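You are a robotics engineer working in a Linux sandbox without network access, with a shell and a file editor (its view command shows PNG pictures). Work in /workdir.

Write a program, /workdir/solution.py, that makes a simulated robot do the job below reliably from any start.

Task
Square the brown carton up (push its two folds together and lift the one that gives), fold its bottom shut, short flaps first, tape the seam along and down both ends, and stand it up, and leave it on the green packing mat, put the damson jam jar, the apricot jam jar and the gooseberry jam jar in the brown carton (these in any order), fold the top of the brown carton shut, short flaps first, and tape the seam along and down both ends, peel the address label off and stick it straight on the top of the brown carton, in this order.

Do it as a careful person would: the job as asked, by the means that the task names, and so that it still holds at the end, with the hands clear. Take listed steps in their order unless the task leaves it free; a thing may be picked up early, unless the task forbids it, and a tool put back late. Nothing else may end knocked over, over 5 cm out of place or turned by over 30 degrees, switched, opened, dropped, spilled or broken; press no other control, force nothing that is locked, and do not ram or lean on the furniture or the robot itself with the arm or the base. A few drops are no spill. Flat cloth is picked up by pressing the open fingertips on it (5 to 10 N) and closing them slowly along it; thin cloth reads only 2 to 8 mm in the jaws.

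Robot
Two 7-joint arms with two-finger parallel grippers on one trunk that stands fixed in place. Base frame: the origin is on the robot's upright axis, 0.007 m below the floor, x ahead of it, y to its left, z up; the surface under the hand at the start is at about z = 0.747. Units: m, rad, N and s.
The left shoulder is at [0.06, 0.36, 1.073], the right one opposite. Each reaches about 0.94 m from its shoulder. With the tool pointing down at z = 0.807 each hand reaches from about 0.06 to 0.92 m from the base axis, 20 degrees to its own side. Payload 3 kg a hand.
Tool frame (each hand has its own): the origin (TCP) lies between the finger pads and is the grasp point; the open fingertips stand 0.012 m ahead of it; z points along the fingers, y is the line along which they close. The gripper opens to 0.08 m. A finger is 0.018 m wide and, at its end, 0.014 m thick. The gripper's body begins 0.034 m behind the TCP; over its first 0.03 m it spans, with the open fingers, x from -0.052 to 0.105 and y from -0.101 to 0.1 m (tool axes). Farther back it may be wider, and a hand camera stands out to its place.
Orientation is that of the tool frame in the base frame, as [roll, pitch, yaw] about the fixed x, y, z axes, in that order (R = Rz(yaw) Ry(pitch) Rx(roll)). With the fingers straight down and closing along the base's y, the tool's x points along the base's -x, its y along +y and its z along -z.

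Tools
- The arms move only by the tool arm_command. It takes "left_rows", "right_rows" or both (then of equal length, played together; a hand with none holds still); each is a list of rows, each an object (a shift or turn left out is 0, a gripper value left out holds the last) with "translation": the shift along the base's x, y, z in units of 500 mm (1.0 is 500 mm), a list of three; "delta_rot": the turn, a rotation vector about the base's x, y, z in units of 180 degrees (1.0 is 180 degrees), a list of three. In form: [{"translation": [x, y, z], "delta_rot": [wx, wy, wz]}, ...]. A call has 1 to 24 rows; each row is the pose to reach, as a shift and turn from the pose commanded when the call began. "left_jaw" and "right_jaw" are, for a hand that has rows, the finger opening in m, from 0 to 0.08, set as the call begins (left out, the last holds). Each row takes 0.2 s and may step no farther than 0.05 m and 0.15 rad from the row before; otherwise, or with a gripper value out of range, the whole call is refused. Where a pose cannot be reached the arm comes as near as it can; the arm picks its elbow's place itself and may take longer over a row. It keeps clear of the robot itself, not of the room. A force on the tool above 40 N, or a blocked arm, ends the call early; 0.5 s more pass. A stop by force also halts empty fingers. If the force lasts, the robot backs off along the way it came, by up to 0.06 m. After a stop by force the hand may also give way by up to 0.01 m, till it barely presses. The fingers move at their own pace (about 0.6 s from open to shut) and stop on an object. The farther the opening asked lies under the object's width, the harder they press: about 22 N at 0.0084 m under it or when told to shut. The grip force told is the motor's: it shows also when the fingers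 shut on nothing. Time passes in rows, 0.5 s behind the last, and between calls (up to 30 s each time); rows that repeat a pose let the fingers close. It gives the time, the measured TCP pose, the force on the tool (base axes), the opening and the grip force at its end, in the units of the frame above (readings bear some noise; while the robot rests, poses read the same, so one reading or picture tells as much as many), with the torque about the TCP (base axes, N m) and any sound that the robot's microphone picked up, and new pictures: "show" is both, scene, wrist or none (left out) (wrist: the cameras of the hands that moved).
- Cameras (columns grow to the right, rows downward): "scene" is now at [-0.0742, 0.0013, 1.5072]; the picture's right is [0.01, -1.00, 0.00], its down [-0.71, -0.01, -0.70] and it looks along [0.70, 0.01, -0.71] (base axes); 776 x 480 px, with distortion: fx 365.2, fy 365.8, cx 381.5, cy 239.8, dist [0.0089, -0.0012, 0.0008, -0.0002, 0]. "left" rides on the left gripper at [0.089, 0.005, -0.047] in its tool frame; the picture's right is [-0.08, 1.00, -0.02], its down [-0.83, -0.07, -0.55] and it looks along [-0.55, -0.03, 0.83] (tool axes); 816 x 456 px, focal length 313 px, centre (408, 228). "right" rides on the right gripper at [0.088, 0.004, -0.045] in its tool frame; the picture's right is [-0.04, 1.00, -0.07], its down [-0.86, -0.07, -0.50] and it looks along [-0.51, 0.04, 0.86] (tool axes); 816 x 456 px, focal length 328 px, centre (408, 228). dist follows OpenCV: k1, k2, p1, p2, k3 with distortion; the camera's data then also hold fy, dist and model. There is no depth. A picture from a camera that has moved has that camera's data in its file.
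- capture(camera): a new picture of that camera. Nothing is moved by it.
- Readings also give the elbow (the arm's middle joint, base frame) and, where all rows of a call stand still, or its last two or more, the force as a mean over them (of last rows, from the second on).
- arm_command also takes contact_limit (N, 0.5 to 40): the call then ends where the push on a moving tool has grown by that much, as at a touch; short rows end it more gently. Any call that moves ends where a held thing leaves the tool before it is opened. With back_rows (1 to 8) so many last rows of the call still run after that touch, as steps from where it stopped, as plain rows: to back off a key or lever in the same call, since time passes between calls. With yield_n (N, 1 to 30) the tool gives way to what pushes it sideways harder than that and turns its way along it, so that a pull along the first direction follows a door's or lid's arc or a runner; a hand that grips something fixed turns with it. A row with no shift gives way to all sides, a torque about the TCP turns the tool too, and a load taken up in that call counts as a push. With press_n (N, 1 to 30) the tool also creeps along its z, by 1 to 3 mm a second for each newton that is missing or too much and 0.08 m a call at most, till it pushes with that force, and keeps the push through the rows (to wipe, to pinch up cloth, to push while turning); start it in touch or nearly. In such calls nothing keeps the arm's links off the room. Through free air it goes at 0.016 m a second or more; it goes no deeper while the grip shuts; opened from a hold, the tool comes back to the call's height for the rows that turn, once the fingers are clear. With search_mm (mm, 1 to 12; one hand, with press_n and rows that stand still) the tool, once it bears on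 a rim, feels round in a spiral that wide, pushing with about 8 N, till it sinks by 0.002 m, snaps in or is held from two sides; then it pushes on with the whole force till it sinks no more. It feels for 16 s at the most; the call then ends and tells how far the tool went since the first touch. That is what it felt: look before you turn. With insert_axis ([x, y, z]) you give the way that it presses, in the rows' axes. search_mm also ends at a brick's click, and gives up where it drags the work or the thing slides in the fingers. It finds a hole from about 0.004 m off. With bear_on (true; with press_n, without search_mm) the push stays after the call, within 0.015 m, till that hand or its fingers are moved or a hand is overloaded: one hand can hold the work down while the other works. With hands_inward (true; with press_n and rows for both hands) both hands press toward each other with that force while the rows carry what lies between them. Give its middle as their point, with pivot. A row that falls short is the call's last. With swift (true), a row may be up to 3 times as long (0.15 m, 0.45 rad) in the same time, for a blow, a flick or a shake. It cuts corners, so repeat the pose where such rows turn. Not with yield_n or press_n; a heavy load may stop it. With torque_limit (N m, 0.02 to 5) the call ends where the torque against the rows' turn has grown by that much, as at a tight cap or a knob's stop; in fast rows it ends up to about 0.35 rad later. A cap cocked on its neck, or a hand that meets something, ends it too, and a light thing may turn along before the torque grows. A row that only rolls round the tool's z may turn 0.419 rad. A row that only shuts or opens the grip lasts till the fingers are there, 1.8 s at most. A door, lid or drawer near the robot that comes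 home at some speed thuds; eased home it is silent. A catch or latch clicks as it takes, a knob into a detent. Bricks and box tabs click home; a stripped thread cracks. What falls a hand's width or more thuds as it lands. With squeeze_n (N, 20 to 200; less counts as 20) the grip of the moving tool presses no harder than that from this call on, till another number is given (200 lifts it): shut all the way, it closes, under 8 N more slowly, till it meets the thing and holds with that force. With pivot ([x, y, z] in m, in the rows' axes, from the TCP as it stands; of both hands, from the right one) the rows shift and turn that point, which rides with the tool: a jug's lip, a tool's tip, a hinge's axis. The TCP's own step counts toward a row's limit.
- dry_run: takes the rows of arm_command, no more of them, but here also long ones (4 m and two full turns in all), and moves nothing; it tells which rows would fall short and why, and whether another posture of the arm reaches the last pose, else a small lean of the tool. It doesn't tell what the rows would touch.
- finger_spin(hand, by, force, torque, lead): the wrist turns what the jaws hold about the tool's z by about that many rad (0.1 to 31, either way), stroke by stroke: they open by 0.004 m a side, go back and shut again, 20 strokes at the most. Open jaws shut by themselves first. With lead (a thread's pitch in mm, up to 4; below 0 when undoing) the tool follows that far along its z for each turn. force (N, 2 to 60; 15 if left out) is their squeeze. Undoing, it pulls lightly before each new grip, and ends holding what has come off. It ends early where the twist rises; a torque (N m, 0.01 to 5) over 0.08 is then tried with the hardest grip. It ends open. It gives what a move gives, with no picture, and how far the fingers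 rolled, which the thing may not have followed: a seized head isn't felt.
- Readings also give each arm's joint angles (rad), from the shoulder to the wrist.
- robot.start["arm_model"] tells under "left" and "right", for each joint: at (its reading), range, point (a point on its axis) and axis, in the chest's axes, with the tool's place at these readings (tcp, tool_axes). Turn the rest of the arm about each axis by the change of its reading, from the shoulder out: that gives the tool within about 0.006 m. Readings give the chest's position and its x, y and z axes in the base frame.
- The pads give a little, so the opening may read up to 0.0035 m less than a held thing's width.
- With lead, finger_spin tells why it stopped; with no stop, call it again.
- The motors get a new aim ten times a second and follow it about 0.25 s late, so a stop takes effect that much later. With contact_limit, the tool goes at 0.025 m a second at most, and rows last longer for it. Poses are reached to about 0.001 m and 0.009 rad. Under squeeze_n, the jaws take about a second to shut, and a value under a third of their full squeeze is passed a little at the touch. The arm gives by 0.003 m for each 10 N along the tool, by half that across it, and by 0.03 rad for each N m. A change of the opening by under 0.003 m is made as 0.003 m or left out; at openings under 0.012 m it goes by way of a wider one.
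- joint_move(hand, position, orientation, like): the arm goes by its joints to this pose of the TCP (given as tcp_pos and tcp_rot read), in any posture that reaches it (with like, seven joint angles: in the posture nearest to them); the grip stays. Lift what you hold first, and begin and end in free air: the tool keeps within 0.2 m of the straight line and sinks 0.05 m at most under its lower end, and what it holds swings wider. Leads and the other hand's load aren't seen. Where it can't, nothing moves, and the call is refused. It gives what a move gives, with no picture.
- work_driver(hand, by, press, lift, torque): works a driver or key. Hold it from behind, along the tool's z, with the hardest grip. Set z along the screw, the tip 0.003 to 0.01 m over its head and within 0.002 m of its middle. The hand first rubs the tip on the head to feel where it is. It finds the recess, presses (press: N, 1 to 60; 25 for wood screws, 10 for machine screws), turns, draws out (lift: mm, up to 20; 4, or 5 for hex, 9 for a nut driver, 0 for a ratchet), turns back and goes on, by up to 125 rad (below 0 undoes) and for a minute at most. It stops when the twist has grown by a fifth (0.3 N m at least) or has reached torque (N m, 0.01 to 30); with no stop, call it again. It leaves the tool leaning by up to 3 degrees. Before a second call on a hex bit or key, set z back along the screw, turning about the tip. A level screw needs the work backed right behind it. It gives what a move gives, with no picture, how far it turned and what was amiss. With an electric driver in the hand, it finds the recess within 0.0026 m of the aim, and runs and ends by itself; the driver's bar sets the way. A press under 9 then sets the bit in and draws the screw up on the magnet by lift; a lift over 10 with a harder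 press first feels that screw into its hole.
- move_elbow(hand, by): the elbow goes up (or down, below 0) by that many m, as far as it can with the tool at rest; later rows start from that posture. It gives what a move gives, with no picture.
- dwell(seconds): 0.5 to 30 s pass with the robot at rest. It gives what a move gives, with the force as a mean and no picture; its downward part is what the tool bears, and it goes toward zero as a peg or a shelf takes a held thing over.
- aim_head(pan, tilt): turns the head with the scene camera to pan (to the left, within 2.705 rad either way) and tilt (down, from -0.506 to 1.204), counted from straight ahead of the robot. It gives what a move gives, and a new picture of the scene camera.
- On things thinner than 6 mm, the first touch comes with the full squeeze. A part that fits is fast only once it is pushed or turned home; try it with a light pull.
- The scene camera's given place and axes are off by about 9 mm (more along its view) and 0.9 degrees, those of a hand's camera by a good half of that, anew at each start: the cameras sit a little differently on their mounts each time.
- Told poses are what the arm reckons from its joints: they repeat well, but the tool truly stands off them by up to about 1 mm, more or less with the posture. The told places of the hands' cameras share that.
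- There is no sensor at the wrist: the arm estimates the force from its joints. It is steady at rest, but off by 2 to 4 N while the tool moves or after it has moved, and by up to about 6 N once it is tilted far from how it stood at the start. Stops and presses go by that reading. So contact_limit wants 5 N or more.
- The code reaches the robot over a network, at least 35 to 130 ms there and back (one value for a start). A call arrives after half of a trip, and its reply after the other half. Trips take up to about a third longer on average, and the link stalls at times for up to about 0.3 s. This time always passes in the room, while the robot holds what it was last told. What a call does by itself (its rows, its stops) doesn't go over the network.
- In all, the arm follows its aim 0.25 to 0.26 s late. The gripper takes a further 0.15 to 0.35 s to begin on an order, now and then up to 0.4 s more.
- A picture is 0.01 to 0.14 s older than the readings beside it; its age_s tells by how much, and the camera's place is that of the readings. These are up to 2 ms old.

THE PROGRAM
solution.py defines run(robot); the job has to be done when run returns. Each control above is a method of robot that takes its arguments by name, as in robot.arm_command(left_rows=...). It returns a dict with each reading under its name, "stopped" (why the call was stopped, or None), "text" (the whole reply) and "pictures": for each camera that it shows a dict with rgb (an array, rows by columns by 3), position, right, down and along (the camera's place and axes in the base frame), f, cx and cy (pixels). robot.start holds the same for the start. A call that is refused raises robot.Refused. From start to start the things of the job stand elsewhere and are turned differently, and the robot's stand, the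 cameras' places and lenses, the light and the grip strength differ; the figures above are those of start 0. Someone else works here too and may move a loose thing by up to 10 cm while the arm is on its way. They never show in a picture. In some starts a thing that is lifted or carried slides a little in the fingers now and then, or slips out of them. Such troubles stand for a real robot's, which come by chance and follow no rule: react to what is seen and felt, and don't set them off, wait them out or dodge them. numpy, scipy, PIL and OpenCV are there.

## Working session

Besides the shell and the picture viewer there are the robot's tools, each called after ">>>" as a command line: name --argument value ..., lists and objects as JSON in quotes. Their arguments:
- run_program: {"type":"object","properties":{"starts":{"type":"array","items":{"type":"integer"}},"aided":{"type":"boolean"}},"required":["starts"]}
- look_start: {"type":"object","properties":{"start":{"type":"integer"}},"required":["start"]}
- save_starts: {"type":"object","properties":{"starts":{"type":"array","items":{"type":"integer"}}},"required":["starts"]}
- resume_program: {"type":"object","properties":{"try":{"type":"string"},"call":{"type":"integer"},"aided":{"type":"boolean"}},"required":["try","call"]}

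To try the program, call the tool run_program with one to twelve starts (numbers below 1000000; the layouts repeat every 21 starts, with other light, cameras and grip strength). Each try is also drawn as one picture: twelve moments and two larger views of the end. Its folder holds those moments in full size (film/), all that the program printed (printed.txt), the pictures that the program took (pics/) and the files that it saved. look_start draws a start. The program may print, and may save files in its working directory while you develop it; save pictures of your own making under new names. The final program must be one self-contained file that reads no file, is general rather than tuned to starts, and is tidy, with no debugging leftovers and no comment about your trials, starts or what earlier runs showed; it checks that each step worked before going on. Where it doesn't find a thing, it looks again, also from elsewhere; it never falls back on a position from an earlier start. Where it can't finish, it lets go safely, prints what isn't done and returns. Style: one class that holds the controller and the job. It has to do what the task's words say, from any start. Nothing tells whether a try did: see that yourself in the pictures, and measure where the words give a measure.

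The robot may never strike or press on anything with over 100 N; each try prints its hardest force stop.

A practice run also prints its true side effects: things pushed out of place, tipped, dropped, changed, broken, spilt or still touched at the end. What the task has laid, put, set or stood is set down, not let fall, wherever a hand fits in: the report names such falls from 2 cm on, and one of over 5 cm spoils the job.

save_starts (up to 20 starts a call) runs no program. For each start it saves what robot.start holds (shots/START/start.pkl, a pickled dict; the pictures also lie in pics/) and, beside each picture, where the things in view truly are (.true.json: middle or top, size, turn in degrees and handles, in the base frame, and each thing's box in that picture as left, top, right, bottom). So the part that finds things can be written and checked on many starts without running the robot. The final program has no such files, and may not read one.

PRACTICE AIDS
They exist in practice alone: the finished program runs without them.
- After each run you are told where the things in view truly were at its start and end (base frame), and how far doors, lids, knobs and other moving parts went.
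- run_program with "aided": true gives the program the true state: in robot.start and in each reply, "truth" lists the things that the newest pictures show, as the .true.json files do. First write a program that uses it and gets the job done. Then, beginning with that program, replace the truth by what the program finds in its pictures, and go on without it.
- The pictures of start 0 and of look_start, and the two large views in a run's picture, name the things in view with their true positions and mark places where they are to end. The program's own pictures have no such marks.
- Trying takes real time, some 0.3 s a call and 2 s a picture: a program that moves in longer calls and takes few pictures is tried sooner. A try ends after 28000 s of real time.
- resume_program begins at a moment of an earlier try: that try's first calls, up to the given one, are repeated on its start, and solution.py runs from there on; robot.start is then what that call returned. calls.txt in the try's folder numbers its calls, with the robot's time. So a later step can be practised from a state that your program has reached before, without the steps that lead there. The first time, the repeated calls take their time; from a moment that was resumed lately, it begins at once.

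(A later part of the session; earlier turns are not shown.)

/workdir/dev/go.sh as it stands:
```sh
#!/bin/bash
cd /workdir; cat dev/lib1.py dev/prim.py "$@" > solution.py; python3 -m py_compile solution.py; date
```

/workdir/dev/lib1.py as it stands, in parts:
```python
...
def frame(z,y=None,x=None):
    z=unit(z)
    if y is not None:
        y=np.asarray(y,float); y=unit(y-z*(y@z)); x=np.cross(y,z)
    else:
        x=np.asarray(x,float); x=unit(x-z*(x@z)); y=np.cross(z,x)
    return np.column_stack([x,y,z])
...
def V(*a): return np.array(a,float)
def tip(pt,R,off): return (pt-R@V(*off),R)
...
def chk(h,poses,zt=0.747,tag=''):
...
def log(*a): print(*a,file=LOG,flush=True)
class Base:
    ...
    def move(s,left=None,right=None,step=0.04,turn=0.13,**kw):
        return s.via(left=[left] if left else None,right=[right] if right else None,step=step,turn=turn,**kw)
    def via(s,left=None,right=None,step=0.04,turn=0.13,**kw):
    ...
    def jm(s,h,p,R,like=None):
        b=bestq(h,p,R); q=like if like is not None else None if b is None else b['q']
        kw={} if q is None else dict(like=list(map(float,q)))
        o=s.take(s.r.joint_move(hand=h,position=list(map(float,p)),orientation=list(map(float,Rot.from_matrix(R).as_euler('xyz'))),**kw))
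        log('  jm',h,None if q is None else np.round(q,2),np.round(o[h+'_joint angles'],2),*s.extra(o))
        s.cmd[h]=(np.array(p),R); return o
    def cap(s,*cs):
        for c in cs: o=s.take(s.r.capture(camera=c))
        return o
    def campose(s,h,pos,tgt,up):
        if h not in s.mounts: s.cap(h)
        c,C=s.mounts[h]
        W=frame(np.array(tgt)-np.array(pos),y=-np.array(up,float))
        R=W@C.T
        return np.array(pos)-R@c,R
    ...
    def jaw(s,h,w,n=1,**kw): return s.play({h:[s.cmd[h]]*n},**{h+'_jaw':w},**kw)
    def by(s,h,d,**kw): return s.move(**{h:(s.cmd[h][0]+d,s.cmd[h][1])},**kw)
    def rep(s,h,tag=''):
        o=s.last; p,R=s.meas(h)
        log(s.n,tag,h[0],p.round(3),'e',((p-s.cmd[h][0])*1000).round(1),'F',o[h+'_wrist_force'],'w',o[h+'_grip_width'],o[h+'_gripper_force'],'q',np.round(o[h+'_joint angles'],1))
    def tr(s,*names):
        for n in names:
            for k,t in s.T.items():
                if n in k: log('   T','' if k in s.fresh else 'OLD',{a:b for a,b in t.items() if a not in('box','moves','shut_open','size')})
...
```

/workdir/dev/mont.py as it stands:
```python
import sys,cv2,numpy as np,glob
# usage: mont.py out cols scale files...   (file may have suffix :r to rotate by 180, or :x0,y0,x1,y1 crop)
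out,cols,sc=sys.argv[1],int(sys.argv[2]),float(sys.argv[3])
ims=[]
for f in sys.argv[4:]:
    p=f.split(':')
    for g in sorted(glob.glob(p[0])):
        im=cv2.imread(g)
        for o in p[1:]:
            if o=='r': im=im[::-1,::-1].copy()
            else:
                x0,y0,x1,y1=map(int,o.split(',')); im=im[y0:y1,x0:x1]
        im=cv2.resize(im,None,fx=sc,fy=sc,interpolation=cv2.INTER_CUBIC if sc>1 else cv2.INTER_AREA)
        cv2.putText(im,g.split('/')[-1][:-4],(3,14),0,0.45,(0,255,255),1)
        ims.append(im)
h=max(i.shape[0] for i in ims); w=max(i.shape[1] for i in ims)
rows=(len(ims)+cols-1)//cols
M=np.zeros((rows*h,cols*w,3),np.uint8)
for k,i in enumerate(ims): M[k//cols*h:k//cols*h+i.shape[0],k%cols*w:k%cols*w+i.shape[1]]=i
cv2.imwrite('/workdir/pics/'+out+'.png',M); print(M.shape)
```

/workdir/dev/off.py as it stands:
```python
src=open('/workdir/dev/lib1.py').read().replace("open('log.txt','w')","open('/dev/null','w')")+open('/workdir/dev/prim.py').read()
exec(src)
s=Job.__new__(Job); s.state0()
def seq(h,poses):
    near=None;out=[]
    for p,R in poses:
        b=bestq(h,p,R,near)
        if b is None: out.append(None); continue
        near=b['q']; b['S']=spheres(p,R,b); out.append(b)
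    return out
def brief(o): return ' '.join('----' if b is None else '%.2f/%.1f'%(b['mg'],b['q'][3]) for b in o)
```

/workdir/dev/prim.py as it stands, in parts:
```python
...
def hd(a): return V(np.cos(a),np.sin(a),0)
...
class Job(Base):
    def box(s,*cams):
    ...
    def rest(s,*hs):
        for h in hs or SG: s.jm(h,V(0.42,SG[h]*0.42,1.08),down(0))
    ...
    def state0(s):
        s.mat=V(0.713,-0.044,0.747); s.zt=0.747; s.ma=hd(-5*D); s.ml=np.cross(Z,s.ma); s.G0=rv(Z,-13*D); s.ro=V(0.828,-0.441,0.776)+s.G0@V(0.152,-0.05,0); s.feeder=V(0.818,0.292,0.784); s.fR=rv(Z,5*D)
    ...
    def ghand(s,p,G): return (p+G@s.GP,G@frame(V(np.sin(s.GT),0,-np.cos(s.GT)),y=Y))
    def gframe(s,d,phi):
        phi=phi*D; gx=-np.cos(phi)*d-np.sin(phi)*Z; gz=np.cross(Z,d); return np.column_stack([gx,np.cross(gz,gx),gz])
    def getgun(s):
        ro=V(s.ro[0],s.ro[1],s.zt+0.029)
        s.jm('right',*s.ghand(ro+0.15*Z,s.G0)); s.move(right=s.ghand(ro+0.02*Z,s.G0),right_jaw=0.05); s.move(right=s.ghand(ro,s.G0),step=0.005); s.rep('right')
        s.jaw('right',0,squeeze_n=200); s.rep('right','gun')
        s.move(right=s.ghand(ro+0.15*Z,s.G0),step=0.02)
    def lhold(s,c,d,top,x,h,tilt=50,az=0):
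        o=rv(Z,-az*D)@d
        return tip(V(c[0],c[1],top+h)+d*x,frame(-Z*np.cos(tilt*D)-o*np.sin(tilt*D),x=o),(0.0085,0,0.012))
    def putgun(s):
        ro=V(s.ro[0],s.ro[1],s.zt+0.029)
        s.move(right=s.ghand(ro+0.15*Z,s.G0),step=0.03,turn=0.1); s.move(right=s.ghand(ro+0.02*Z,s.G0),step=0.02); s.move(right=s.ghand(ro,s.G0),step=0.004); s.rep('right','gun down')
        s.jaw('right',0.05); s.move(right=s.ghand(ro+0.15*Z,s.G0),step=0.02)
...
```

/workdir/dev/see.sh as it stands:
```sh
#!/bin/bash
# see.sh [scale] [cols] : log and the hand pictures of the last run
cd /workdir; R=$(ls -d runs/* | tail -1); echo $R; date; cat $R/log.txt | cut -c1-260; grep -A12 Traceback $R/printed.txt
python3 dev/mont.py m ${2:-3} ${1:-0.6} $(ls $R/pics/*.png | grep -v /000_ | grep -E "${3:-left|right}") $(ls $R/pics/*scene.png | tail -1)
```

```bash
cd /workdir && dev/see.sh 0.45 4 'scene|right|left'
```

```text
runs/040_start0
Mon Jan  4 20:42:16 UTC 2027
3 jar r [ 0.503 -0.508  0.81 ] e [-0.1  0.3 -0.2] F [-1.0, 1.5, -0.6] w 0.0406 22.0 q [-0.5  0.3  0.2  2.5 -0.1  0.3 -1.8]
5 over r [ 0.606 -0.038  0.877] e [-0.2  0.8 -0.2] F [1.1, 0.7, -1.6] w 0.0406 22.1 q [ 0.1  0.6  0.5  1.9 -0.3  0.8  0.8]
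7 low r [ 0.607 -0.039  0.828] e [0.6 0.3 1. ] F [-0.5, 1.6, 0.7] w 0.0406 21.4 q [ 0.1  0.6  0.4  1.9 -0.4  0.7  0.8]
8  A bb=90.3 bt=-60.1 bw=92.4 fb=90.4 ft=-64.8 lb=93.6 lt=-61.3 lw=87.6 rb=93.1 rt=-0.3 rw=87.6
   box [ 0.6675 -0.058   0.797 ] l [-1.    0.07  0.  ] a [0. 0. 1.] res 0.002
9 down r [ 0.607 -0.038  0.819] e [0.8 0.9 1.9] F [0.1, 2.5, 3.9] w 0.0406 21.3 q [ 0.1  0.7  0.4  1.9 -0.4  0.7  0.8]
10 open r [ 0.607 -0.038  0.818] e [0.7 0.9 0.6] F [-0.2, 1.4, 4.6] w 0.0515 0.0 q [ 0.1  0.7  0.4  1.9 -0.4  0.7  0.8]
13  A bb=90.3 bt=-60.1 bw=92.4 fb=90.4 ft=-60.8 lb=90.1 lt=-61.3 lw=87.6 rt=-0.3
   box [ 0.6675 -0.058   0.7969] l [-1.    0.07  0.  ] a [0. 0. 1.] res 0.001
   T  {'name': 'damson jam jar', 'centre': [0.607, -0.038, 0.786], 'yaw': -63.0, 'tilt': 0, 'foot_top_z': [0.754, 0.818]}
   T  {'name': 'apricot jam jar', 'centre': [0.488, -0.667, 0.779], 'yaw': 151.0, 'tilt': 0, 'foot_top_z': [0.747, 0.811]}
   T  {'name': 'gooseberry jam jar', 'centre': [0.495, -0.588, 0.779], 'yaw': -125.0, 'tilt': 0, 'foot_top_z': [0.747, 0.811]}
15 jar r [ 0.495 -0.588  0.81 ] e [ 0.1  0.4 -0.1] F [1.3, 1.0, -1.0] w 0.0406 21.7 q [-0.6  0.3  0.1  2.4 -0.1  0.4 -2. ]
17 over r [ 0.656 -0.072  0.878] e [0.1 0.6 0.3] F [0.3, 1.6, -1.4] w 0.0406 21.8 q [ 0.1  0.6  0.4  1.8 -0.3  0.8  0.7]
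19 low r [ 0.655 -0.071  0.828] e [-0.1  0.9  1. ] F [1.2, 1.8, -1.5] w 0.0406 21.6 q [ 0.1  0.7  0.4  1.8 -0.3  0.8  0.7]
20  A bb=90.3 bt=-65 bw=92.4 fb=90.4 ft=-60.8 lb=90.1 lw=87.6 rb=93.1 rw=87.6
   box [ 0.6675 -0.058   0.7971] l [-1.    0.07  0.  ] a [-0. -0.  1.] res 0.001
21 down r [ 0.655 -0.072  0.818] e [-0.4  0.6  0.9] F [1.2, 0.6, 1.6] w 0.0406 21.8 q [ 0.1  0.7  0.3  1.7 -0.4  0.7  0.7]
22 open r [ 0.656 -0.071  0.819] e [0.1 1.  1.2] F [0.3, 2.5, 3.0] w 0.0518 0.0 q [ 0.1  0.7  0.3  1.7 -0.3  0.7  0.7]
25  A bb=90.3 bt=-60.2 bw=92.4 fb=90.4 ft=-60.8 lb=90 lt=-61.3 lw=87.6 rt=-0.3 rw=87.6
   box [ 0.6675 -0.058   0.7969] l [-1.    0.07  0.  ] a [0. 0. 1.] res 0.001
   T  {'name': 'damson jam jar', 'centre': [0.607, -0.038, 0.786], 'yaw': -63.0, 'tilt': 0, 'foot_top_z': [0.754, 0.818]}
   T  {'name': 'apricot jam jar', 'centre': [0.488, -0.667, 0.779], 'yaw': 151.0, 'tilt': 0, 'foot_top_z': [0.747, 0.811]}
   T  {'name': 'gooseberry jam jar', 'centre': [0.659, -0.073, 0.784], 'yaw': 142.0, 'tilt': 5, 'foot_top_z': [0.749, 0.819]}
27 jar r [ 0.488 -0.666  0.81 ] e [-0.1  0.7  0.3] F [0.9, -0.4, -1.7] w 0.0403 21.7 q [-0.7  0.4  0.1  2.3 -0.1  0.4 -2.1]
29 over r [ 0.708 -0.045  0.878] e [0.3 0.9 0.4] F [0.7, 0.8, -1.1] w 0.0403 22.2 q [ 0.2  0.8  0.3  1.5 -0.3  1.   0.7]
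31 low r [ 0.709 -0.045  0.828] e [0.4 0.9 0.9] F [0.1, 1.7, -0.9] w 0.0403 21.6 q [ 0.2  0.9  0.3  1.4 -0.3  0.9  0.7]
32  A bb=90.3 bt=-60.2 bw=92.4 fb=90.4 ft=-65.9 lb=90 rb=93.1 rt=-0.3 rw=87.6
   box [ 0.6675 -0.058   0.7971] l [-1.    0.07  0.  ] a [0. 0. 1.] res 0.001
33 down r [ 0.708 -0.045  0.818] e [0.2 0.9 0.8] F [0.5, 1.9, 1.7] w 0.0403 21.9 q [ 0.2  0.9  0.3  1.4 -0.3  0.9  0.7]
34 open r [ 0.708 -0.045  0.818] e [0.2 0.9 0.6] F [0.2, 0.5, 2.4] w 0.0524 0.0 q [ 0.2  0.9  0.3  1.4 -0.3  0.9  0.7]
37  A bt=-60.2 bw=92.4 fb=90.3 ft=-60.8 lt=-61.3 lw=87.6 rb=90 rt=-0.3 rw=87.6
   box [ 0.6676 -0.0579  0.7969] l [-1.    0.07 -0.  ] a [-0. -0.  1.] res 0.001
   T  {'name': 'damson jam jar', 'centre': [0.607, -0.038, 0.786], 'yaw': -63.0, 'tilt': 0, 'foot_top_z': [0.754, 0.818]}
   T  {'name': 'apricot jam jar', 'centre': [0.708, -0.044, 0.786], 'yaw': 58.0, 'tilt': 0, 'foot_top_z': [0.754, 0.818]}
   T  {'name': 'gooseberry jam jar', 'centre': [0.659, -0.073, 0.784], 'yaw': 142.0, 'tilt': 5, 'foot_top_z': [0.749, 0.819]}
39  A bt=-60.2 bw=92.4 fb=90.3 ft=-60.8 lt=-61.3 lw=87.6 rb=90 rt=-0.3 rw=87.6
   box [ 0.6676 -0.0579  0.7969] l [-1.    0.07 -0.  ] a [-0. -0.  1.] res 0.001
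41 anchor r [ 0.767 -0.095  0.899] e [-0.3  0.4  0.1] F [1.2, 0.6, 0.2] w 0.0034 21.9 q [-0.2  0.9  0.7  1.4 -0.4  0.9 -1. ]
44 near l [ 0.553 -0.008  0.859] e [3.2 0.8 2.3] F [2.7, -1.8, 6.0] w 0.08 1.5 q [ 0.3  0.5  0.3  2.1  0.4  0.4 -1.4]
44 near r [ 0.767 -0.095  0.9  ] e [-0.3  0.4  0.2] F [1.9, 0.6, -0.4] w 0.0034 22.3 q [-0.2  0.9  0.7  1.4 -0.4  0.9 -1. ]
45  A bt=-60.2 bw=92.4 fb=90.3 ft=-60.8 lb=89.9 lt=85.6 lw=87.6 rb=90 rt=0.5 rw=87.6
   box [ 0.6683 -0.0548  0.797 ] l [-0.99  0.11 -0.  ] a [-0.  0.  1.] res 0.002
47 far l [ 0.551 -0.008  0.858] e [0.6 0.8 0.9] F [-1.1, 0.1, 4.5] w 0.0794 0.1 q [ 0.3  0.5  0.3  2.1  0.4  0.4 -1.4]
47 far r [ 0.668 -0.098  0.858] e [1.1 0.1 2.7] F [2.6, 0.8, 3.8] w 0.08 0.1 q [-0.3  0.7  0.7  1.9 -0.4  0.6 -1. ]
48  A bb=90.2 bt=-60.1 bw=92.4 fb=90.3 lb=89.9 lt=89.5 lw=87.6 rb=89.9 rt=88.7 rw=87.6
   box [ 0.6648 -0.0562  0.797 ] l [-0.99  0.13  0.  ] a [0. 0. 1.] res 0.002
51  A bb=90.2 bt=-60.1 bw=92.4 fb=90.3 lb=89.9 lt=89.2 lw=87.6 rb=89.9 rt=88.6 rw=87.6
   box [ 0.6648 -0.0562  0.797 ] l [-0.99  0.13  0.  ] a [0. 0. 1.] res 0.002
54 long l [ 0.67  -0.02   0.861] e [-0.2 -0.7  9.6] F [-6.7, 3.3, 19.1] w 0.0797 0.8 q [ 0.3  0.7  0.3  1.6  0.2  0.7 -1.4]
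54 long r [ 0.667 -0.098  0.857] e [ 0.1 -0.2  1.9] F [2.7, -0.3, 3.1] w 0.08 0.1 q [-0.3  0.7  0.7  1.9 -0.4  0.6 -1. ]
55  A bb=90.2 bt=-60.1 bw=92.4 fb=90.2 ft=90.3 lb=89.9 lt=90 lw=87.6 rb=89.9 rt=90 rw=87.6
   box [ 0.665  -0.0602  0.7969] l [-0.99  0.12  0.  ] a [ 0. -0.  1.] res 0.002
57  A bb=90.2 bt=-60.1 bw=92.4 fb=90.2 ft=90.3 lb=89.9 lt=90 lw=87.6 rb=89.9 rt=90 rw=87.6
   box [ 0.665  -0.0602  0.7969] l [-0.99  0.12  0.  ] a [ 0. -0.  1.] res 0.002
60 long l [ 0.671 -0.02   0.861] e [ 0.5 -0.7  9.8] F [-5.3, 3.0, 18.1] w 0.0797 0.7 q [ 0.3  0.7  0.3  1.6  0.2  0.7 -1.4]
60 long r [ 0.666 -0.097  0.86 ] e [ 0.8 -0.1  9.3] F [-1.2, -2.9, 17.0] w 0.0797 0.0 q [-0.4  0.8  0.8  1.9 -0.3  0.6 -1. ]
61  A bb=90.2 bt=90.3 bw=92.4 fb=90.2 ft=90.3 lb=89.9 lt=90 lw=87.6 rb=89.9 rt=90 rw=87.6
   box [ 0.666  -0.06    0.7968] l [-0.99  0.12 -0.  ] a [-0.  0.  1.] res 0.002
65  A bb=90.1 bt=47 bw=92.3 fb=90.1 ft=46.8 lb=89.8 lt=88.4 lw=87.7 rb=89.8 rt=88.4 rw=87.7
   box [ 0.666 -0.06   0.797] l [-0.99  0.12 -0.  ] a [-0.  0.  1.] res 0.002
   T  {'name': 'damson jam jar', 'centre': [0.607, -0.037, 0.786], 'yaw': -65.0, 'tilt': 0, 'foot_top_z': [0.754, 0.818]}
   T  {'name': 'apricot jam jar', 'centre': [0.707, -0.048, 0.786], 'yaw': 55.0, 'tilt': 0, 'foot_top_z': [0.754, 0.818]}
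   T  {'name': 'gooseberry jam jar', 'centre': [0.657, -0.074, 0.784], 'yaw': 139.0, 'tilt': 5, 'foot_top_z': [0.749, 0.818]}
(1296, 1468, 3)
```

View /workdir/pics/m.png

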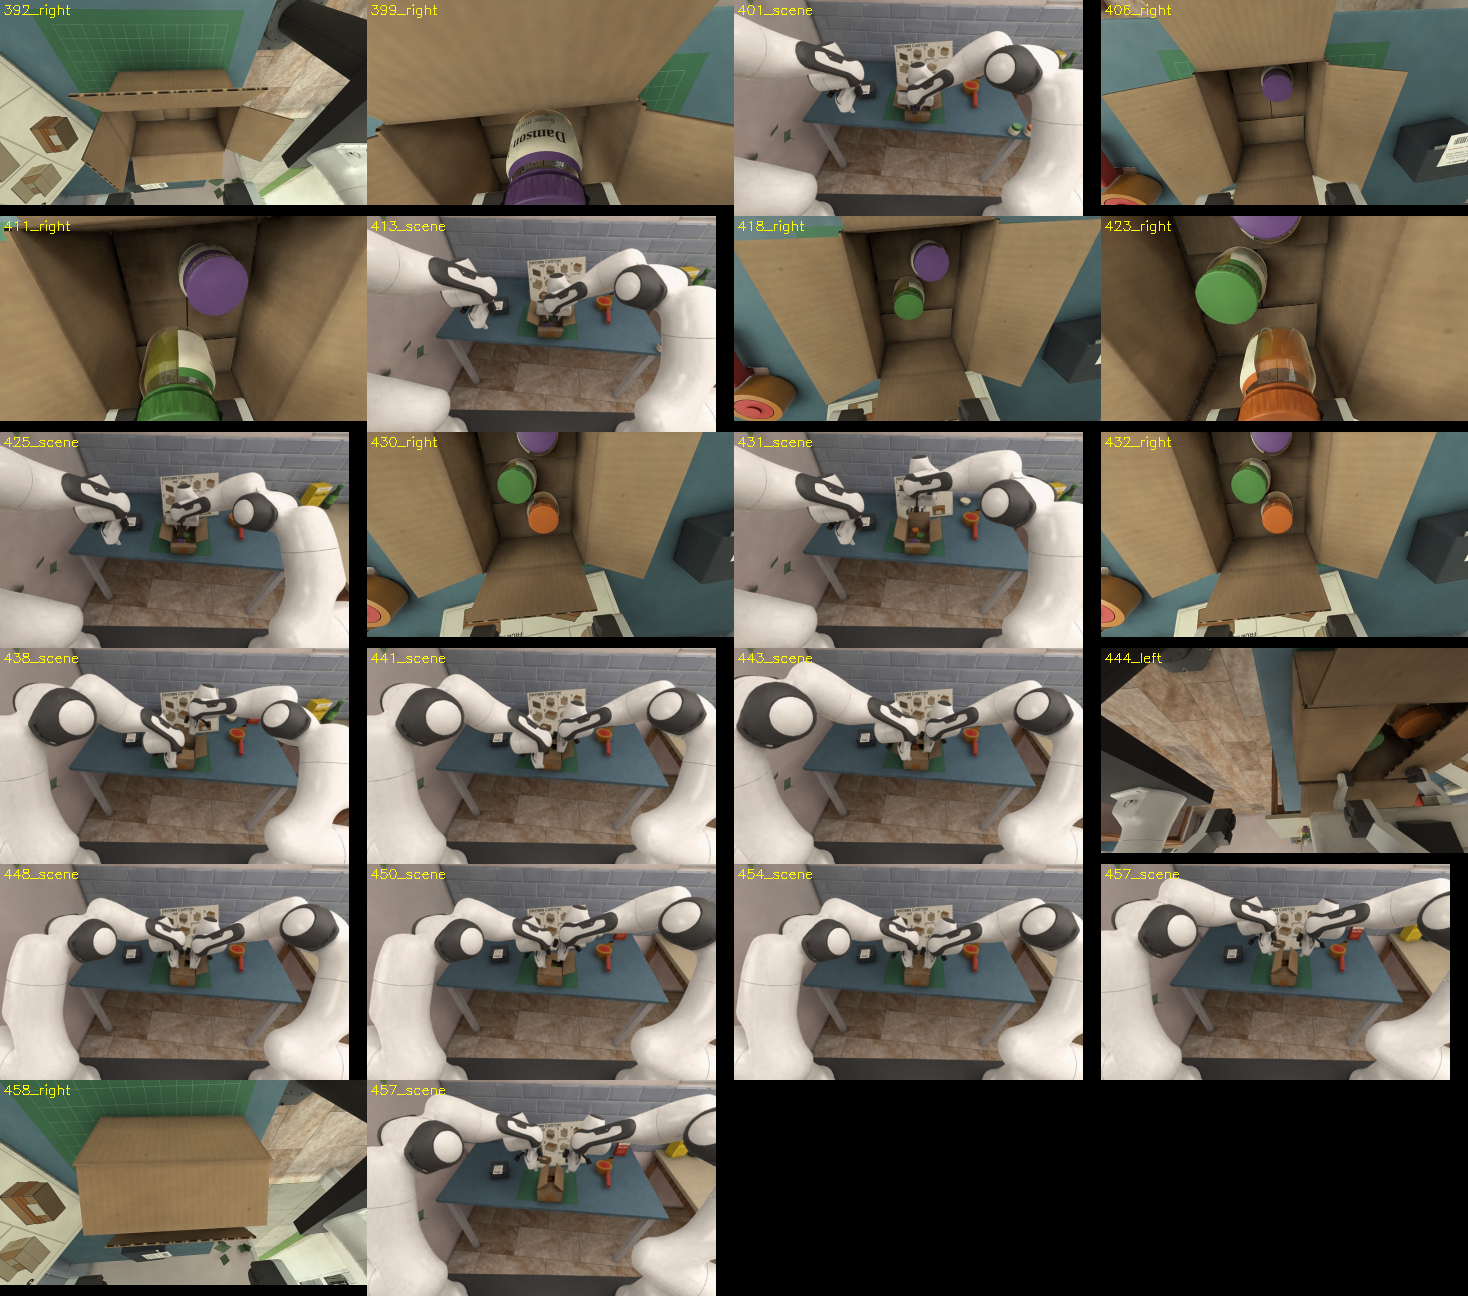

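```bash
cd /workdir
tail -1 runs/040_start0/calls.txt
cat >> dev/prim.py <<'E'
    def tape(s,c,f,top):
        d=-f; e=np.cross(Z,f); T=V(c[0],c[1],top); s.GP=V(-0.177,0.034,0)
        g=lambda x,h,phi: s.ghand(T+d*x+h*Z,s.gframe(d,phi))
        def roll(tag,*pts,step=0.004):
            o=s.via(right=[g(*p) for p in pts],step=step,turn=0.06); s.rep('right',tag); return o
        s.jm('left',*s.lhold(c,d,top,0.072,0.1,42,28)); s.move(left=s.lhold(c,d,top,0.072,0.045,42,28),left_jaw=0.07,step=0.01)
        s.move(left=s.lhold(c,d,top,0.072,-0.007,42,28),left_jaw=0.044,step=0.006); s.rep('left','hold'); s.box()
        s.via(right=[s.ghand(V(0.85,-0.28,1.0),s.gframe(d,30)),g(-0.135,0.05,85),g(-0.135,-0.06,85)],step=0.02,turn=0.08); s.rep('right','behind')
        roll('on',(-0.106,-0.06,85)); roll('far',(-0.106,-0.005,85),(-0.103,0.004,83),(-0.1,0.008,80)); roll('top',(0.01,0.009,79)); s.box()
        s.via(left=[s.lhold(c,d,top,0.08,0.04,42,28),s.lhold(c+0.1*e,d,top,0.06,0.05,30,70),s.lhold(c+0.055*e,d,top,-0.04,0.03,25,90)],left_jaw=0.08,step=0.02)
        s.move(left=s.lhold(c+0.05*e,d,top,-0.04,-0.008,25,90),step=0.006); s.rep('left','anchor')
        roll('top',(0.1035,0.009,65)); roll('turn',(0.1035,0.016,65),(0.11,0.016,30),(0.124,0.012,30),(0.124,-0.012,30),step=0.008)
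        roll('on',(0.113,-0.012,30)); roll('near',(0.113,-0.06,30)); roll('cut',(0.2,-0.05,30),step=0.01)
        s.by('left',0.1*Z+0.05*e); s.by('right',0.15*Z-0.1*e); s.GP=V(-0.186,0.034,0)
E
cat > dev/e7.py <<'E'
def run(robot):
    s=Job(robot); s.state0(); zt=s.zt
    c,f=V(0.666,-0.06,0.797),hd(-6.7*D)
    s.by('right',0.08*Z-0.1*Y); s.getgun(); s.tape(c,f,0.847); s.putgun(); s.rest(); s.box()
    for pos in (V(0.62,0.27,0.84),V(0.68,0.28,0.98),V(0.74,0.45,0.84)):
        try: s.jm('left',*s.campose('left',pos,V(0.76,0.287,0.822),Z)); s.cap('left')
        except robot.Refused as e: log(e)
    s.tr('label'); s.rest('left')
E
dev/go.sh dev/e7.py
```

```text
394 686.9 s capture
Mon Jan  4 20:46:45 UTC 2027
```

>>> resume_program --try "040_start0" --call 394 --aided true

```text
start 0: the program ran to its end; ended at 793 s after 42 calls; force stops 1, the hardest at 128 N; side effects: none; picture: runs/041_start0/film.png
truly, at the start (base frame, m): brown carton middle [0.743, -0.018, 0.749], turned -99.0 degrees; green packing mat top [0.713, -0.044, 0.747], turned -95.0 degrees; damson jam jar middle [0.518, -0.104, 0.779], turned 65.0 degrees; brown carton inside top [0.701, -0.011, 0.82], turned -99.0 degrees; apricot jam jar middle [0.553, -0.331, 0.779], turned 151.0 degrees; gooseberry jam jar middle [0.771, -0.297, 0.779], turned -94.0 degrees; address label middle [0.778, 0.288, 0.822], turned -85.0 degrees; brown carton right bottom flap middle [0.636, -0.173, 0.751], turned to -0.0 degrees (shut 90.0, open 0.0); brown carton back bottom flap middle [0.637, -0.142, 0.757], turned to 0.0 degrees (shut 90.0, open 0.0); brown carton right wall middle [0.715, -0.186, 0.751], turned to 2.0 degrees (shut 90.0, open 0.0); brown carton back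 wall middle [0.72, -0.156, 0.757], turned to 178.0 degrees (shut 90.0, open 0.0); brown carton left bottom flap middle [0.669, 0.025, 0.755], turned to 0.0 degrees (shut 90.0, open 0.0); label feeder middle [0.818, 0.292, 0.784], turned -85.0 degrees; brown carton front bottom flap middle [0.66, -0.004, 0.749], turned to 0.0 degrees (shut 90.0, open 0.0); brown carton left wall middle [0.748, 0.012, 0.755], turned to 2.0 degrees (shut 90.0, open 0.0); brown carton back top flap middle [0.803, -0.17, 0.757], turned to 0.0 degrees (shut 90.0, open 0.0)
truly, at the end (base frame, m): brown carton middle [0.671, 0.012, 0.797], turned -7.0 degrees; address label middle [0.794, 0.255, 0.822], turned -46.0 degrees
truly, parts that move: brown carton right bottom flap turns from 90 (shut) to 0 (open) degrees: -0 at the start, -0 to 93.1 on the way, 89.7 at the end; brown carton back bottom flap turns from 90 (shut) to 0 (open) degrees: 0 at the start, 0 to 90.3 on the way, 90 at the end; brown carton right wall turns from 90 (shut) to 0 (open) degrees: 2 at the start, 2 to 87.6 on the way, 87.6 at the end; brown carton back wall turns from 90 (shut) to 0 (open) degrees: 178 at the start, 92.4 to 178 on the way, 92.4 at the end; brown carton left bottom flap turns from 90 (shut) to 0 (open) degrees: 0 at the start, 0 to 93.6 on the way, 89.7 at the end; brown carton front bottom flap turns from 90 (shut) to 0 (open) degrees: 0 at the start, 0 to 90.4 on the way, 90 at the end; brown carton left wall turns from 90 (shut) to 0 (open) degrees: 2 at the start, 2 to 87.6 on the way, 87.6 at the end; brown carton back top flap turns from 90 (shut) to 0 (open) degrees: 0 at the start, -78.5 to 90.3 on the way, 90.3 at the end
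```

```bash
cd /workdir && dev/see.sh 0.6 3 'scene|left'
```

```text
runs/041_start0
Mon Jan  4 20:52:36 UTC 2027
  jm right [-0.08  0.6  -0.05  1.68 -0.01  0.57  0.13] [-0.08  0.6  -0.04  1.68 -0.02  0.56  0.13]
4  r [ 0.791 -0.448  0.776] e [0.  0.5 0.4] F [1.0, 0.5, 1.3] w 0.0499 0.0 q [-0.1  0.9 -0.   1.6 -0.   0.3  0.1]
5 gun r [ 0.791 -0.449  0.776] e [-0.1  0.1  0.3] F [1.0, 0.5, 1.4] w 0.022 22.2 q [-0.1  0.9 -0.   1.6 -0.   0.3  0.1]
  jm left [ 0.53  0.4  -0.02  2.03 -1.27 -0.07  1.2 ] [ 0.56  0.4  -0.06  2.04 -1.26 -0.09  1.2 ]
9 hold l [ 0.593 -0.052  0.862] e [-0.4 -1.2  7. ] F [-0.3, 0.9, 15.4] w 0.0431 0.1 q [ 1.2  0.8 -0.7  2.  -0.9 -0.5  1.2]
10  A bb=90.1 bt=90.3 bw=92.4 ft=90.3 lb=89.8 lt=90 lw=87.6 rb=89.8 rt=90 rw=87.6
   box [ 0.666  -0.0595  0.7969] l [-0.99  0.12 -0.  ] a [-0.  0.  1.] res 0.001
12 behind r [ 0.818 -0.078  0.966] e [-0.6 -0.1  0.1] F [0.5, 0.5, -2.6] w 0.022 21.9 q [-0.1  0.9  0.4  1.3  1.2  1.   1. ]
  ! 13 heard: rip
13 on r [ 0.791 -0.075  0.966] e [ 1.4 -0.9  0.2] F [2.7, -0.3, -3.7] w 0.0223 22.0 q [-0.2  0.9  0.5  1.4  1.2  0.9  0.9]
  ! 14 heard: snap, rip
14 far r [ 0.768 -0.072  1.036] e [ 0.2 -0.3  0.8] F [1.0, -0.4, -1.7] w 0.0223 21.2 q [-0.2  0.7  0.5  1.6  1.3  0.9  0.9]
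  ! 15 heard: rip, rip, rip
  ! 16 heard: rip
16 top r [ 0.656 -0.059  1.039] e [-0.2 -0.   2.9] F [-0.1, -1.7, 4.6] w 0.022 22.0 q [-0.3  0.4  0.6  2.   1.5  0.9  0.7]
17  A bb=90.1 bt=90.3 bw=92.4 ft=90.3 lb=89.7 lt=90 lw=87.6 rb=89.7 rt=90 rw=87.6
   box [ 0.666  -0.0595  0.7969] l [-0.99  0.12 -0.  ] a [-0.  0.  1.] res 0.001
19 anchor l [ 0.712 -0.016  0.861] e [0.4 1.4 7.7] F [-0.4, 4.2, 14.2] w 0.0797 0.0 q [-0.2  1.2  1.   1.4 -0.6  0.8 -1. ]
  ! 20 heard: rip, rip, rip, rip
  ! 21 heard: rip
21 top r [ 0.518 -0.043  1.033] e [-1.3 -0.3  1.9] F [-0.7, -0.1, 3.9] w 0.022 22.1 q [-0.3 -0.   0.7  2.4  1.9  1.   0.2]
22 turn r [ 0.408 -0.03   0.953] e [ 0.  -0.1 -0. ] F [-1.7, -1.1, -3.2] w 0.022 21.8 q [-0.2 -0.   0.8  2.8  2.4  1.1 -0.8]
  ! 23 heard: rip
23 on r [ 0.416 -0.03   0.953] e [-2.2  0.8  0.1] F [-8.6, 0.1, -1.9] w 0.022 21.6 q [-0.2  0.   0.8  2.7  2.4  1.1 -0.8]
  ! 24 heard: rip, rip, snap, rip
24 near r [ 0.416 -0.03   0.905] e [-2.   0.4  0.2] F [-5.1, -0.6, -1.3] w 0.0223 21.9 q [-0.3  0.2  0.8  2.7  2.4  1.1 -1. ]
  ! 25 heard: snap
25 cut r [ 0.332 -0.021  0.915] e [ 0.3 -0.   0.1] F [0.4, 1.1, -3.3] w 0.0223 21.7 q [-0.2  0.   0.9  2.9  2.6  1.2 -1. ]
  ! 27 right hand out of reach, approached as far as the arm can: row 5 (row 5: the arm would meet the robot's body; short by 0.033 m and 0.0 rad)
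30 gun down r [ 0.792 -0.449  0.778] e [ 1.  -0.2  2.5] F [0.6, 1.0, -0.4] w 0.022 22.0 q [ 0.5  1.1 -0.8  1.5  1.2  0.6 -0.5]
  jm left [-0.18 -0.58  0.01  2.61  0.01  1.11 -0.17] [-0.18 -0.58  0.01  2.61  0.    1.11 -0.17]
  jm right [-0.18 -0.58  0.01  2.61  0.01  1.11 -0.17] [-0.18 -0.58  0.    2.61  0.01  1.11 -0.17]
35  A 
   box unseen
  jm left [ 0.74  1.19 -0.4   1.92 -2.33  1.72  0.33] [ 0.56  0.86 -0.32  2.04 -1.87  1.61  0.24] the left wrist leant on something, up to 69 N hardest press of base, trunk or arm so far: 40 N stopped (left hand): the force on the tool passed its limit at 128 
  jm left [-0.41  0.48  0.56  2.18 -2.61  0.62 -0.5 ] [-0.39  0.47  0.53  2.18 -2.62  0.61 -0.48] the left wrist leant on something, up to 15 N hardest press of base, trunk or arm so far: 40 N
it found no way there; nothing moved
   T  {'name': 'address label', 'centre': [0.794, 0.255, 0.822], 'yaw': -46.0, 'tilt': 0, 'foot_top_z': [0.822, 0.822]}
   T  {'name': 'label feeder', 'centre': [0.816, 0.286, 0.784], 'yaw': -79.0, 'tilt': 0, 'foot_top_z': [0.747, 0.822]}
  jm left [-0.18 -0.58  0.01  2.61  0.01  1.11 -0.17] [-0.16 -0.58 -0.01  2.61 -0.    1.12 -0.16] hardest press of base, trunk or arm so far: 40 N
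(864, 1470, 3)
```

View /workdir/pics/m.png

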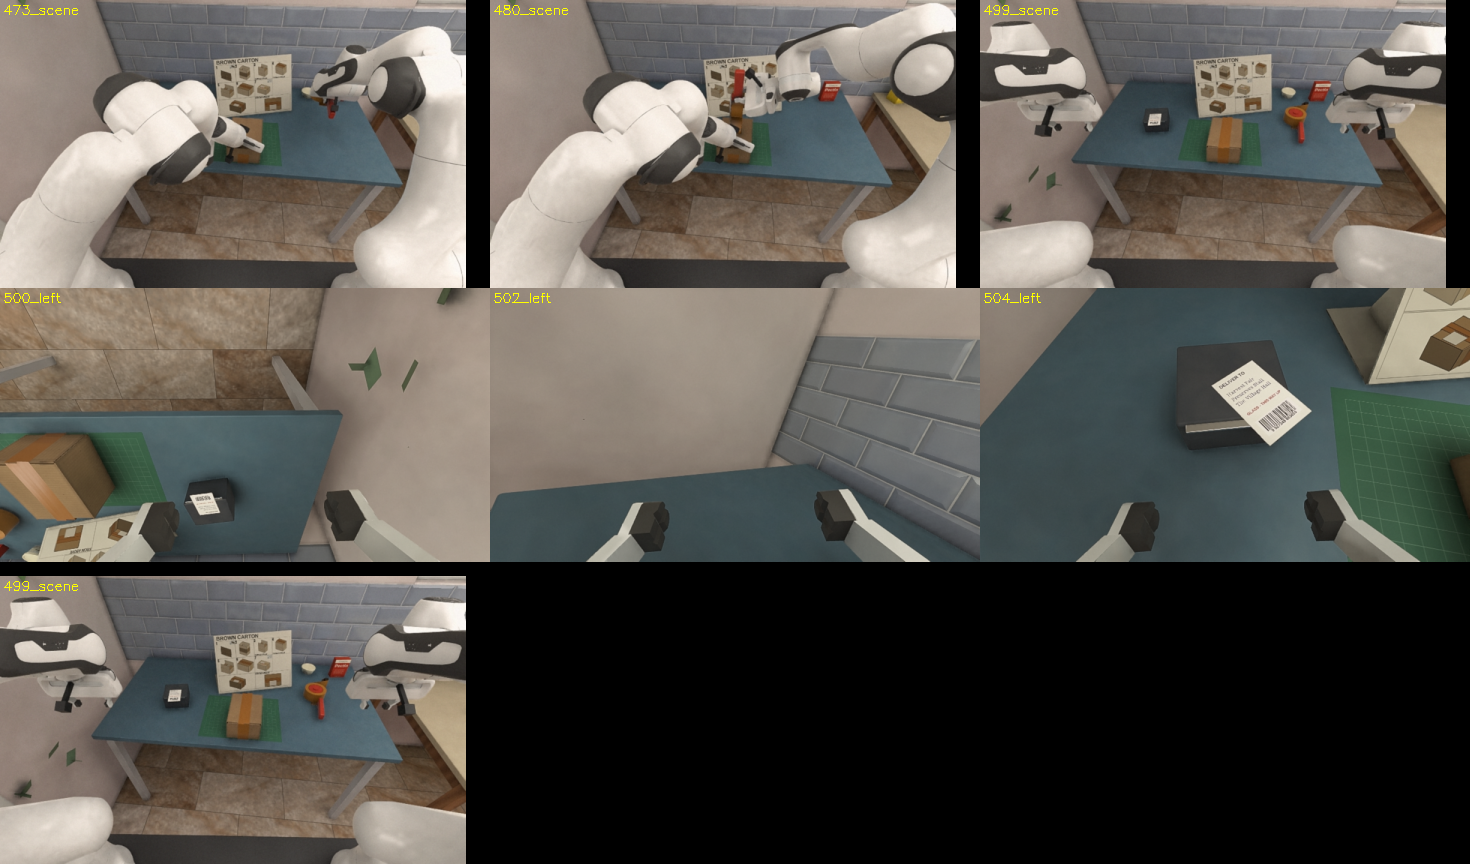

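```bash
cd /workdir
python3 dev/mont.py m 3 2.6 runs/041_start0/pics/500_left.png:0,220,220,400 runs/041_start0/pics/499_scene.png:300,130,520,310 runs/041_start0/pics/504_left.png:330,80,560,270; grep -h -B0 heard runs/03[0-4]*/log.txt | sort | uniq -c | sort -rn | grep snap; cat runs/034_start0/log.txt | cut -c1-150
```

```text
(494, 1794, 3)
      1   ! 7 heard: snap
      1   ! 32 heard: snap
      1   ! 31 heard: snap
      1   ! 25 heard: snap
      1   ! 24 heard: snap
  ! 2 heard: rip
2 0.114 -0.012 30 [-8.1 -0.8 -2.8] 0.0223 [ 0.6 -1.8 14.3]
3 0.114 -0.016 30 [-7.1  0.  -2.1] 0.0223 [ 0.7 -1.5 14.1]
  ! 4 heard: rip
4 0.114 -0.02 30 [-6.9  0.2 -2.6] 0.0223 [ 0.6 -1.5 14.1]
5 0.114 -0.024 30 [-4.4 -0.2 -3.4] 0.0223 [ 0.5 -1.3 14.3]
6 0.114 -0.028 30 [-5.1 -1.7 -2.1] 0.0223 [ 0.4 -1.5 14.2]
7 0.114 -0.032 30 [-3.5  0.  -3.6] 0.0223 [-0.1 -1.  15. ]
8 0.114 -0.036 30 [-5.5  0.3 -1.8] 0.0223 [ 0.6 -1.6 14.3]
  ! 9 heard: rip
9 0.114 -0.04 30 [-6.7  1.2 -2.9] 0.0223 [ 0.9 -1.7 13.9]
10 0.114 -0.044 30 [-7.2  0.8 -3.7] 0.0223 [-0.4 -0.7 14.6]
11 0.114 -0.048 30 [-4.6  0.2 -3.4] 0.0223 [ 0.6 -1.1 14.1]
12 0.114 -0.052 30 [-5.4  0.6 -2.9] 0.0223 [-0.7 -0.6 15.1]
13 0.114 -0.056 30 [-3.9  0.3 -2.4] 0.0223 [ 0.2 -1.3 14.2]
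14 0.114 -0.06 30 [-4.7 -0.5 -2.1] 0.0223 [ 0.3 -1.1 14.3]
15 0.114 -0.064 30 [-4.3 -0.7 -1.9] 0.0223 [ 0.3 -1.2 14.2]
16 0.114 -0.068 30 [-4.  -1.2 -2.5] 0.0223 [ 0.5 -1.3 14. ]
17 0.114 -0.072 30 [-3.9 -1.  -3.7] 0.0223 [ 0.5 -1.3 14.2]
18 0.119 -0.06 30 [-2.3  0.  -4.1] 0.0223 [ 0.3 -1.  14.2]
19 0.119 -0.06 45 [-3.3  1.  -4.6] 0.0223 [-0.1 -1.  14.6]
20 0.122 -0.06 55 [ 0.3 -1.1 -3.9] 0.0223 [ 0.2 -1.4 14.2]
21 0.128 -0.06 65 [-7.4 -0.4  1.5] 0.0223 [ 0.8 -1.5 13.8]
22 0.14 -0.06 65 [-2.   0.1 -2.8] 0.0223 [ 0.2 -1.2 14.2]
23 0.16 -0.06 65 [-0.6  0.5 -4.8] 0.0223 [ 0.3 -1.3 14.2]
24 0.18 -0.06 65 [-1.7  1.1 -3.6] 0.0223 [ 0.2 -1.1 14.1]
  ! 25 heard: snap
25 0.2 -0.06 65 [-1.7 -0.1 -2.7] 0.0223 [ 0.1 -0.9 14.5]
26 0.2 -0.03 65 [-0.8 -0.4 -5.8] 0.0223 [ 0.3 -1.  14.2]
27 0.2 0 65 [-1.8 -1.2 -5. ] 0.0223 [-0.1 -0.9 14.1]
28 0.2 0.03 65 [-0.9  0.5 -4.7] 0.0223 [ 0.4 -1.3 13.8]
30  A bb=90.4 bt=0.6 bw=92.4 fb=90.5 ft=0.9 lt=0 lw=87.6 rb=95.8 rw=87.6
   box [ 0.6617 -0.039   0.866 ] l [1. 0. 0.] a [ 0. -0. -1.] res 0.001
```

View /workdir/pics/m.png

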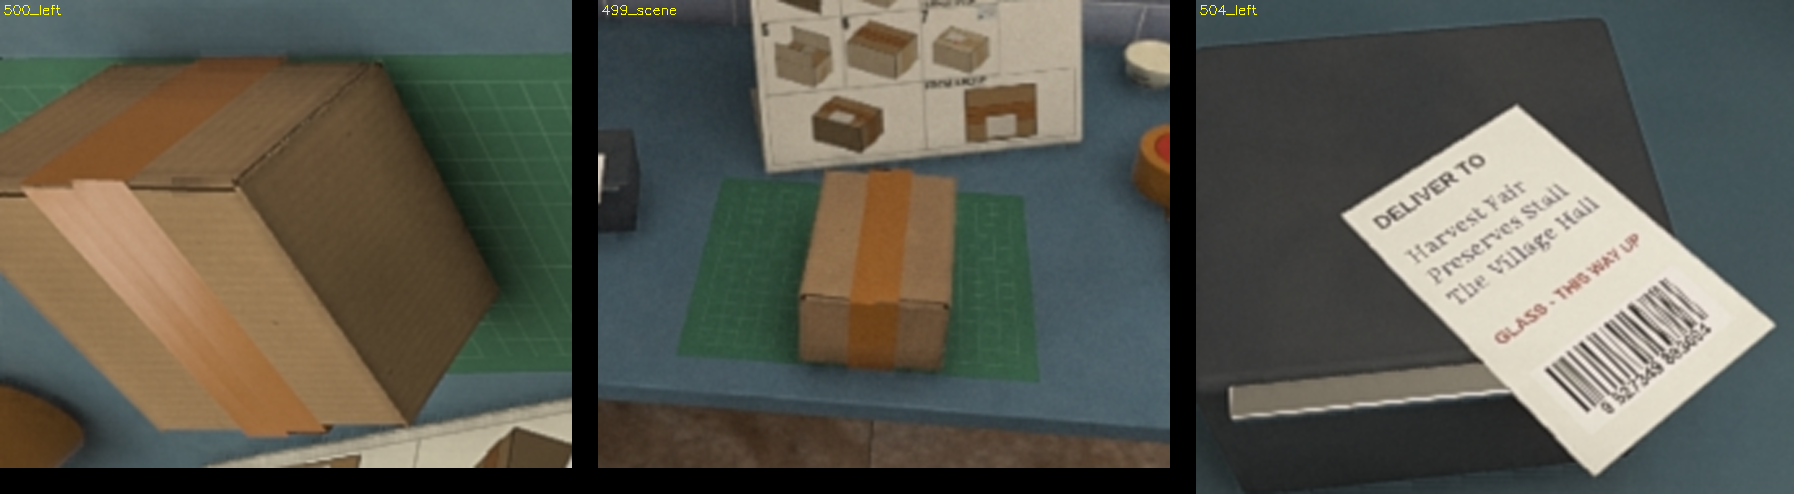

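```bash
cd /workdir && cat >> dev/prim.py <<'E'
    def lpose(s,p,f,t): return tip(p,frame(f*np.cos(t*D)-Z*np.sin(t*D),x=np.cross(Z,f)),(0,0,0.012))
E
cat > dev/e7.py <<'E'
def run(robot):
    s=Job(robot); s.state0(); zt=s.zt
    c,f=V(0.666,-0.06,0.797),hd(-6.7*D)
    lf=hd(5*D); p=V(0.778,0.288,0.8225)-lf*(0.0435-0.016); t=30
    s.jm('left',*s.lpose(p-0.05*lf+0.08*Z,lf,t)); s.via(left=[s.lpose(p-0.03*lf+0.005*Z,lf,t),s.lpose(p,lf,t)],left_jaw=0.04,step=0.008); s.rep('left'); s.cap('left'); s.tr('label')
    s.jaw('left',0.012); s.rep('left'); s.cap('left'); s.tr('address')
    s.jaw('left',0,squeeze_n=20); s.rep('left'); s.cap('left'); s.tr('address')
    for dz in (0.01,0.015,0.02,0.05):
        s.by('left',dz*Z+dz*0.2*lf,step=0.003); s.rep('left'); s.cap('left'); s.tr('label')
    s.cap('scene')
E
python3 - <<'E'
exec(open('/workdir/dev/off.py').read())
lf=hd(5*D); p=V(0.778,0.288,0.8225)-lf*(0.0435-0.016)
chk('left',[s.lpose(p-0.05*lf+0.08*Z,lf,30),s.lpose(p,lf,30),s.lpose(V(0.64,-0.02,0.86),hd(-7*D),30)])
E
dev/go.sh dev/e7.py
```

```text
  q [-0.59  0.48  0.72  2.15 -2.57  0.56  0.88] mg 0.29 Ez 1.32 armlow 0.188 handlow 0.098 W [0.54 0.32 1.07]
  q [-0.45  0.76  0.58  1.93 -2.68  0.61  0.88] mg 0.18 Ez 1.25 armlow 0.108 handlow 0.018 W [0.59 0.33 0.99]
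  q [-0.01  0.71  0.7   1.99 -2.31  0.82  0.73] mg 0.55 Ez 1.27 armlow 0.145 handlow 0.055 W [0.49 0.06 1.02]
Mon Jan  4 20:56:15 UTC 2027
```

>>> resume_program --try "041_start0" --call 429 --aided true

```text
start 0: the program ran to its end; ended at 804 s after 16 calls; force stops 0; side effects: jam label is still touched; picture: runs/042_start0/film.png
truly, at the start (base frame, m): brown carton middle [0.743, -0.018, 0.749], turned -99.0 degrees; green packing mat top [0.713, -0.044, 0.747], turned -95.0 degrees; damson jam jar middle [0.518, -0.104, 0.779], turned 65.0 degrees; brown carton inside top [0.701, -0.011, 0.82], turned -99.0 degrees; apricot jam jar middle [0.553, -0.331, 0.779], turned 151.0 degrees; gooseberry jam jar middle [0.771, -0.297, 0.779], turned -94.0 degrees; address label middle [0.778, 0.288, 0.822], turned -85.0 degrees; brown carton right bottom flap middle [0.636, -0.173, 0.751], turned to -0.0 degrees (shut 90.0, open 0.0); brown carton back bottom flap middle [0.637, -0.142, 0.757], turned to 0.0 degrees (shut 90.0, open 0.0); brown carton right wall middle [0.715, -0.186, 0.751], turned to 2.0 degrees (shut 90.0, open 0.0); brown carton back wall middle [0.72, -0.156, 0.757], turned to 178.0 degrees (shut 90.0, open 0.0); brown carton left bottom flap middle [0.669, 0.025, 0.755], turned to 0.0 degrees (shut 90.0, open 0.0); label feeder middle [0.818, 0.292, 0.784], turned -85.0 degrees; brown carton front bottom flap middle [0.66, -0.004, 0.749], turned to 0.0 degrees (shut 90.0, open 0.0); brown carton left wall middle [0.748, 0.012, 0.755], turned to 2.0 degrees (shut 90.0, open 0.0); brown carton back top flap middle [0.803, -0.17, 0.757], turned to 0.0 degrees (shut 90.0, open 0.0)
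truly, at the end (base frame, m): brown carton middle [0.672, 0.012, 0.797], turned -7.0 degrees; address label middle [0.791, 0.289, 0.901], turned -85.0 degrees; label feeder middle [0.818, 0.292, 0.784], turned -85.0 degrees; brown carton front top flap middle [0.668, -0.024, 0.845], turned to 90.3 degrees (shut 90.0, open 0.0); brown carton left top flap middle [0.6, -0.05, 0.841], turned to 90.0 degrees (shut 90.0, open 0.0); brown carton back top flap middle [0.664, -0.096, 0.845], turned to 90.3 degrees (shut 90.0, open 0.0); brown carton left wall middle [0.565, -0.047, 0.797], turned to 87.6 degrees (shut 90.0, open 0.0); brown carton back wall middle [0.66, -0.131, 0.797], turned to 92.4 degrees (shut 90.0, open 0.0)
truly, parts that move: brown carton right bottom flap turns from 90 (shut) to 0 (open) degrees: -0 at the start, -0 to -0 on the way, -0 at the end; brown carton back bottom flap turns from 90 (shut) to 0 (open) degrees: 0 at the start, 0 to 90.1 on the way, 90 at the end; brown carton right wall turns from 90 (shut) to 0 (open) degrees: 2 at the start, 2 to 87.6 on the way, 87.6 at the end; brown carton back wall turns from 90 (shut) to 0 (open) degrees: 178 at the start, 92.4 to 178 on the way, 92.4 at the end; brown carton left bottom flap turns from 90 (shut) to 0 (open) degrees: 0 at the start, 0 to 0 on the way, 0 at the end; brown carton front bottom flap turns from 90 (shut) to 0 (open) degrees: 0 at the start, 0 to 0 on the way, 0 at the end; brown carton left wall turns from 90 (shut) to 0 (open) degrees: 2 at the start, 2 to 87.6 on the way, 87.6 at the end; brown carton back top flap turns from 90 (shut) to 0 (open) degrees: 0 at the start, 0 to 90.3 on the way, 90.3 at the end
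```

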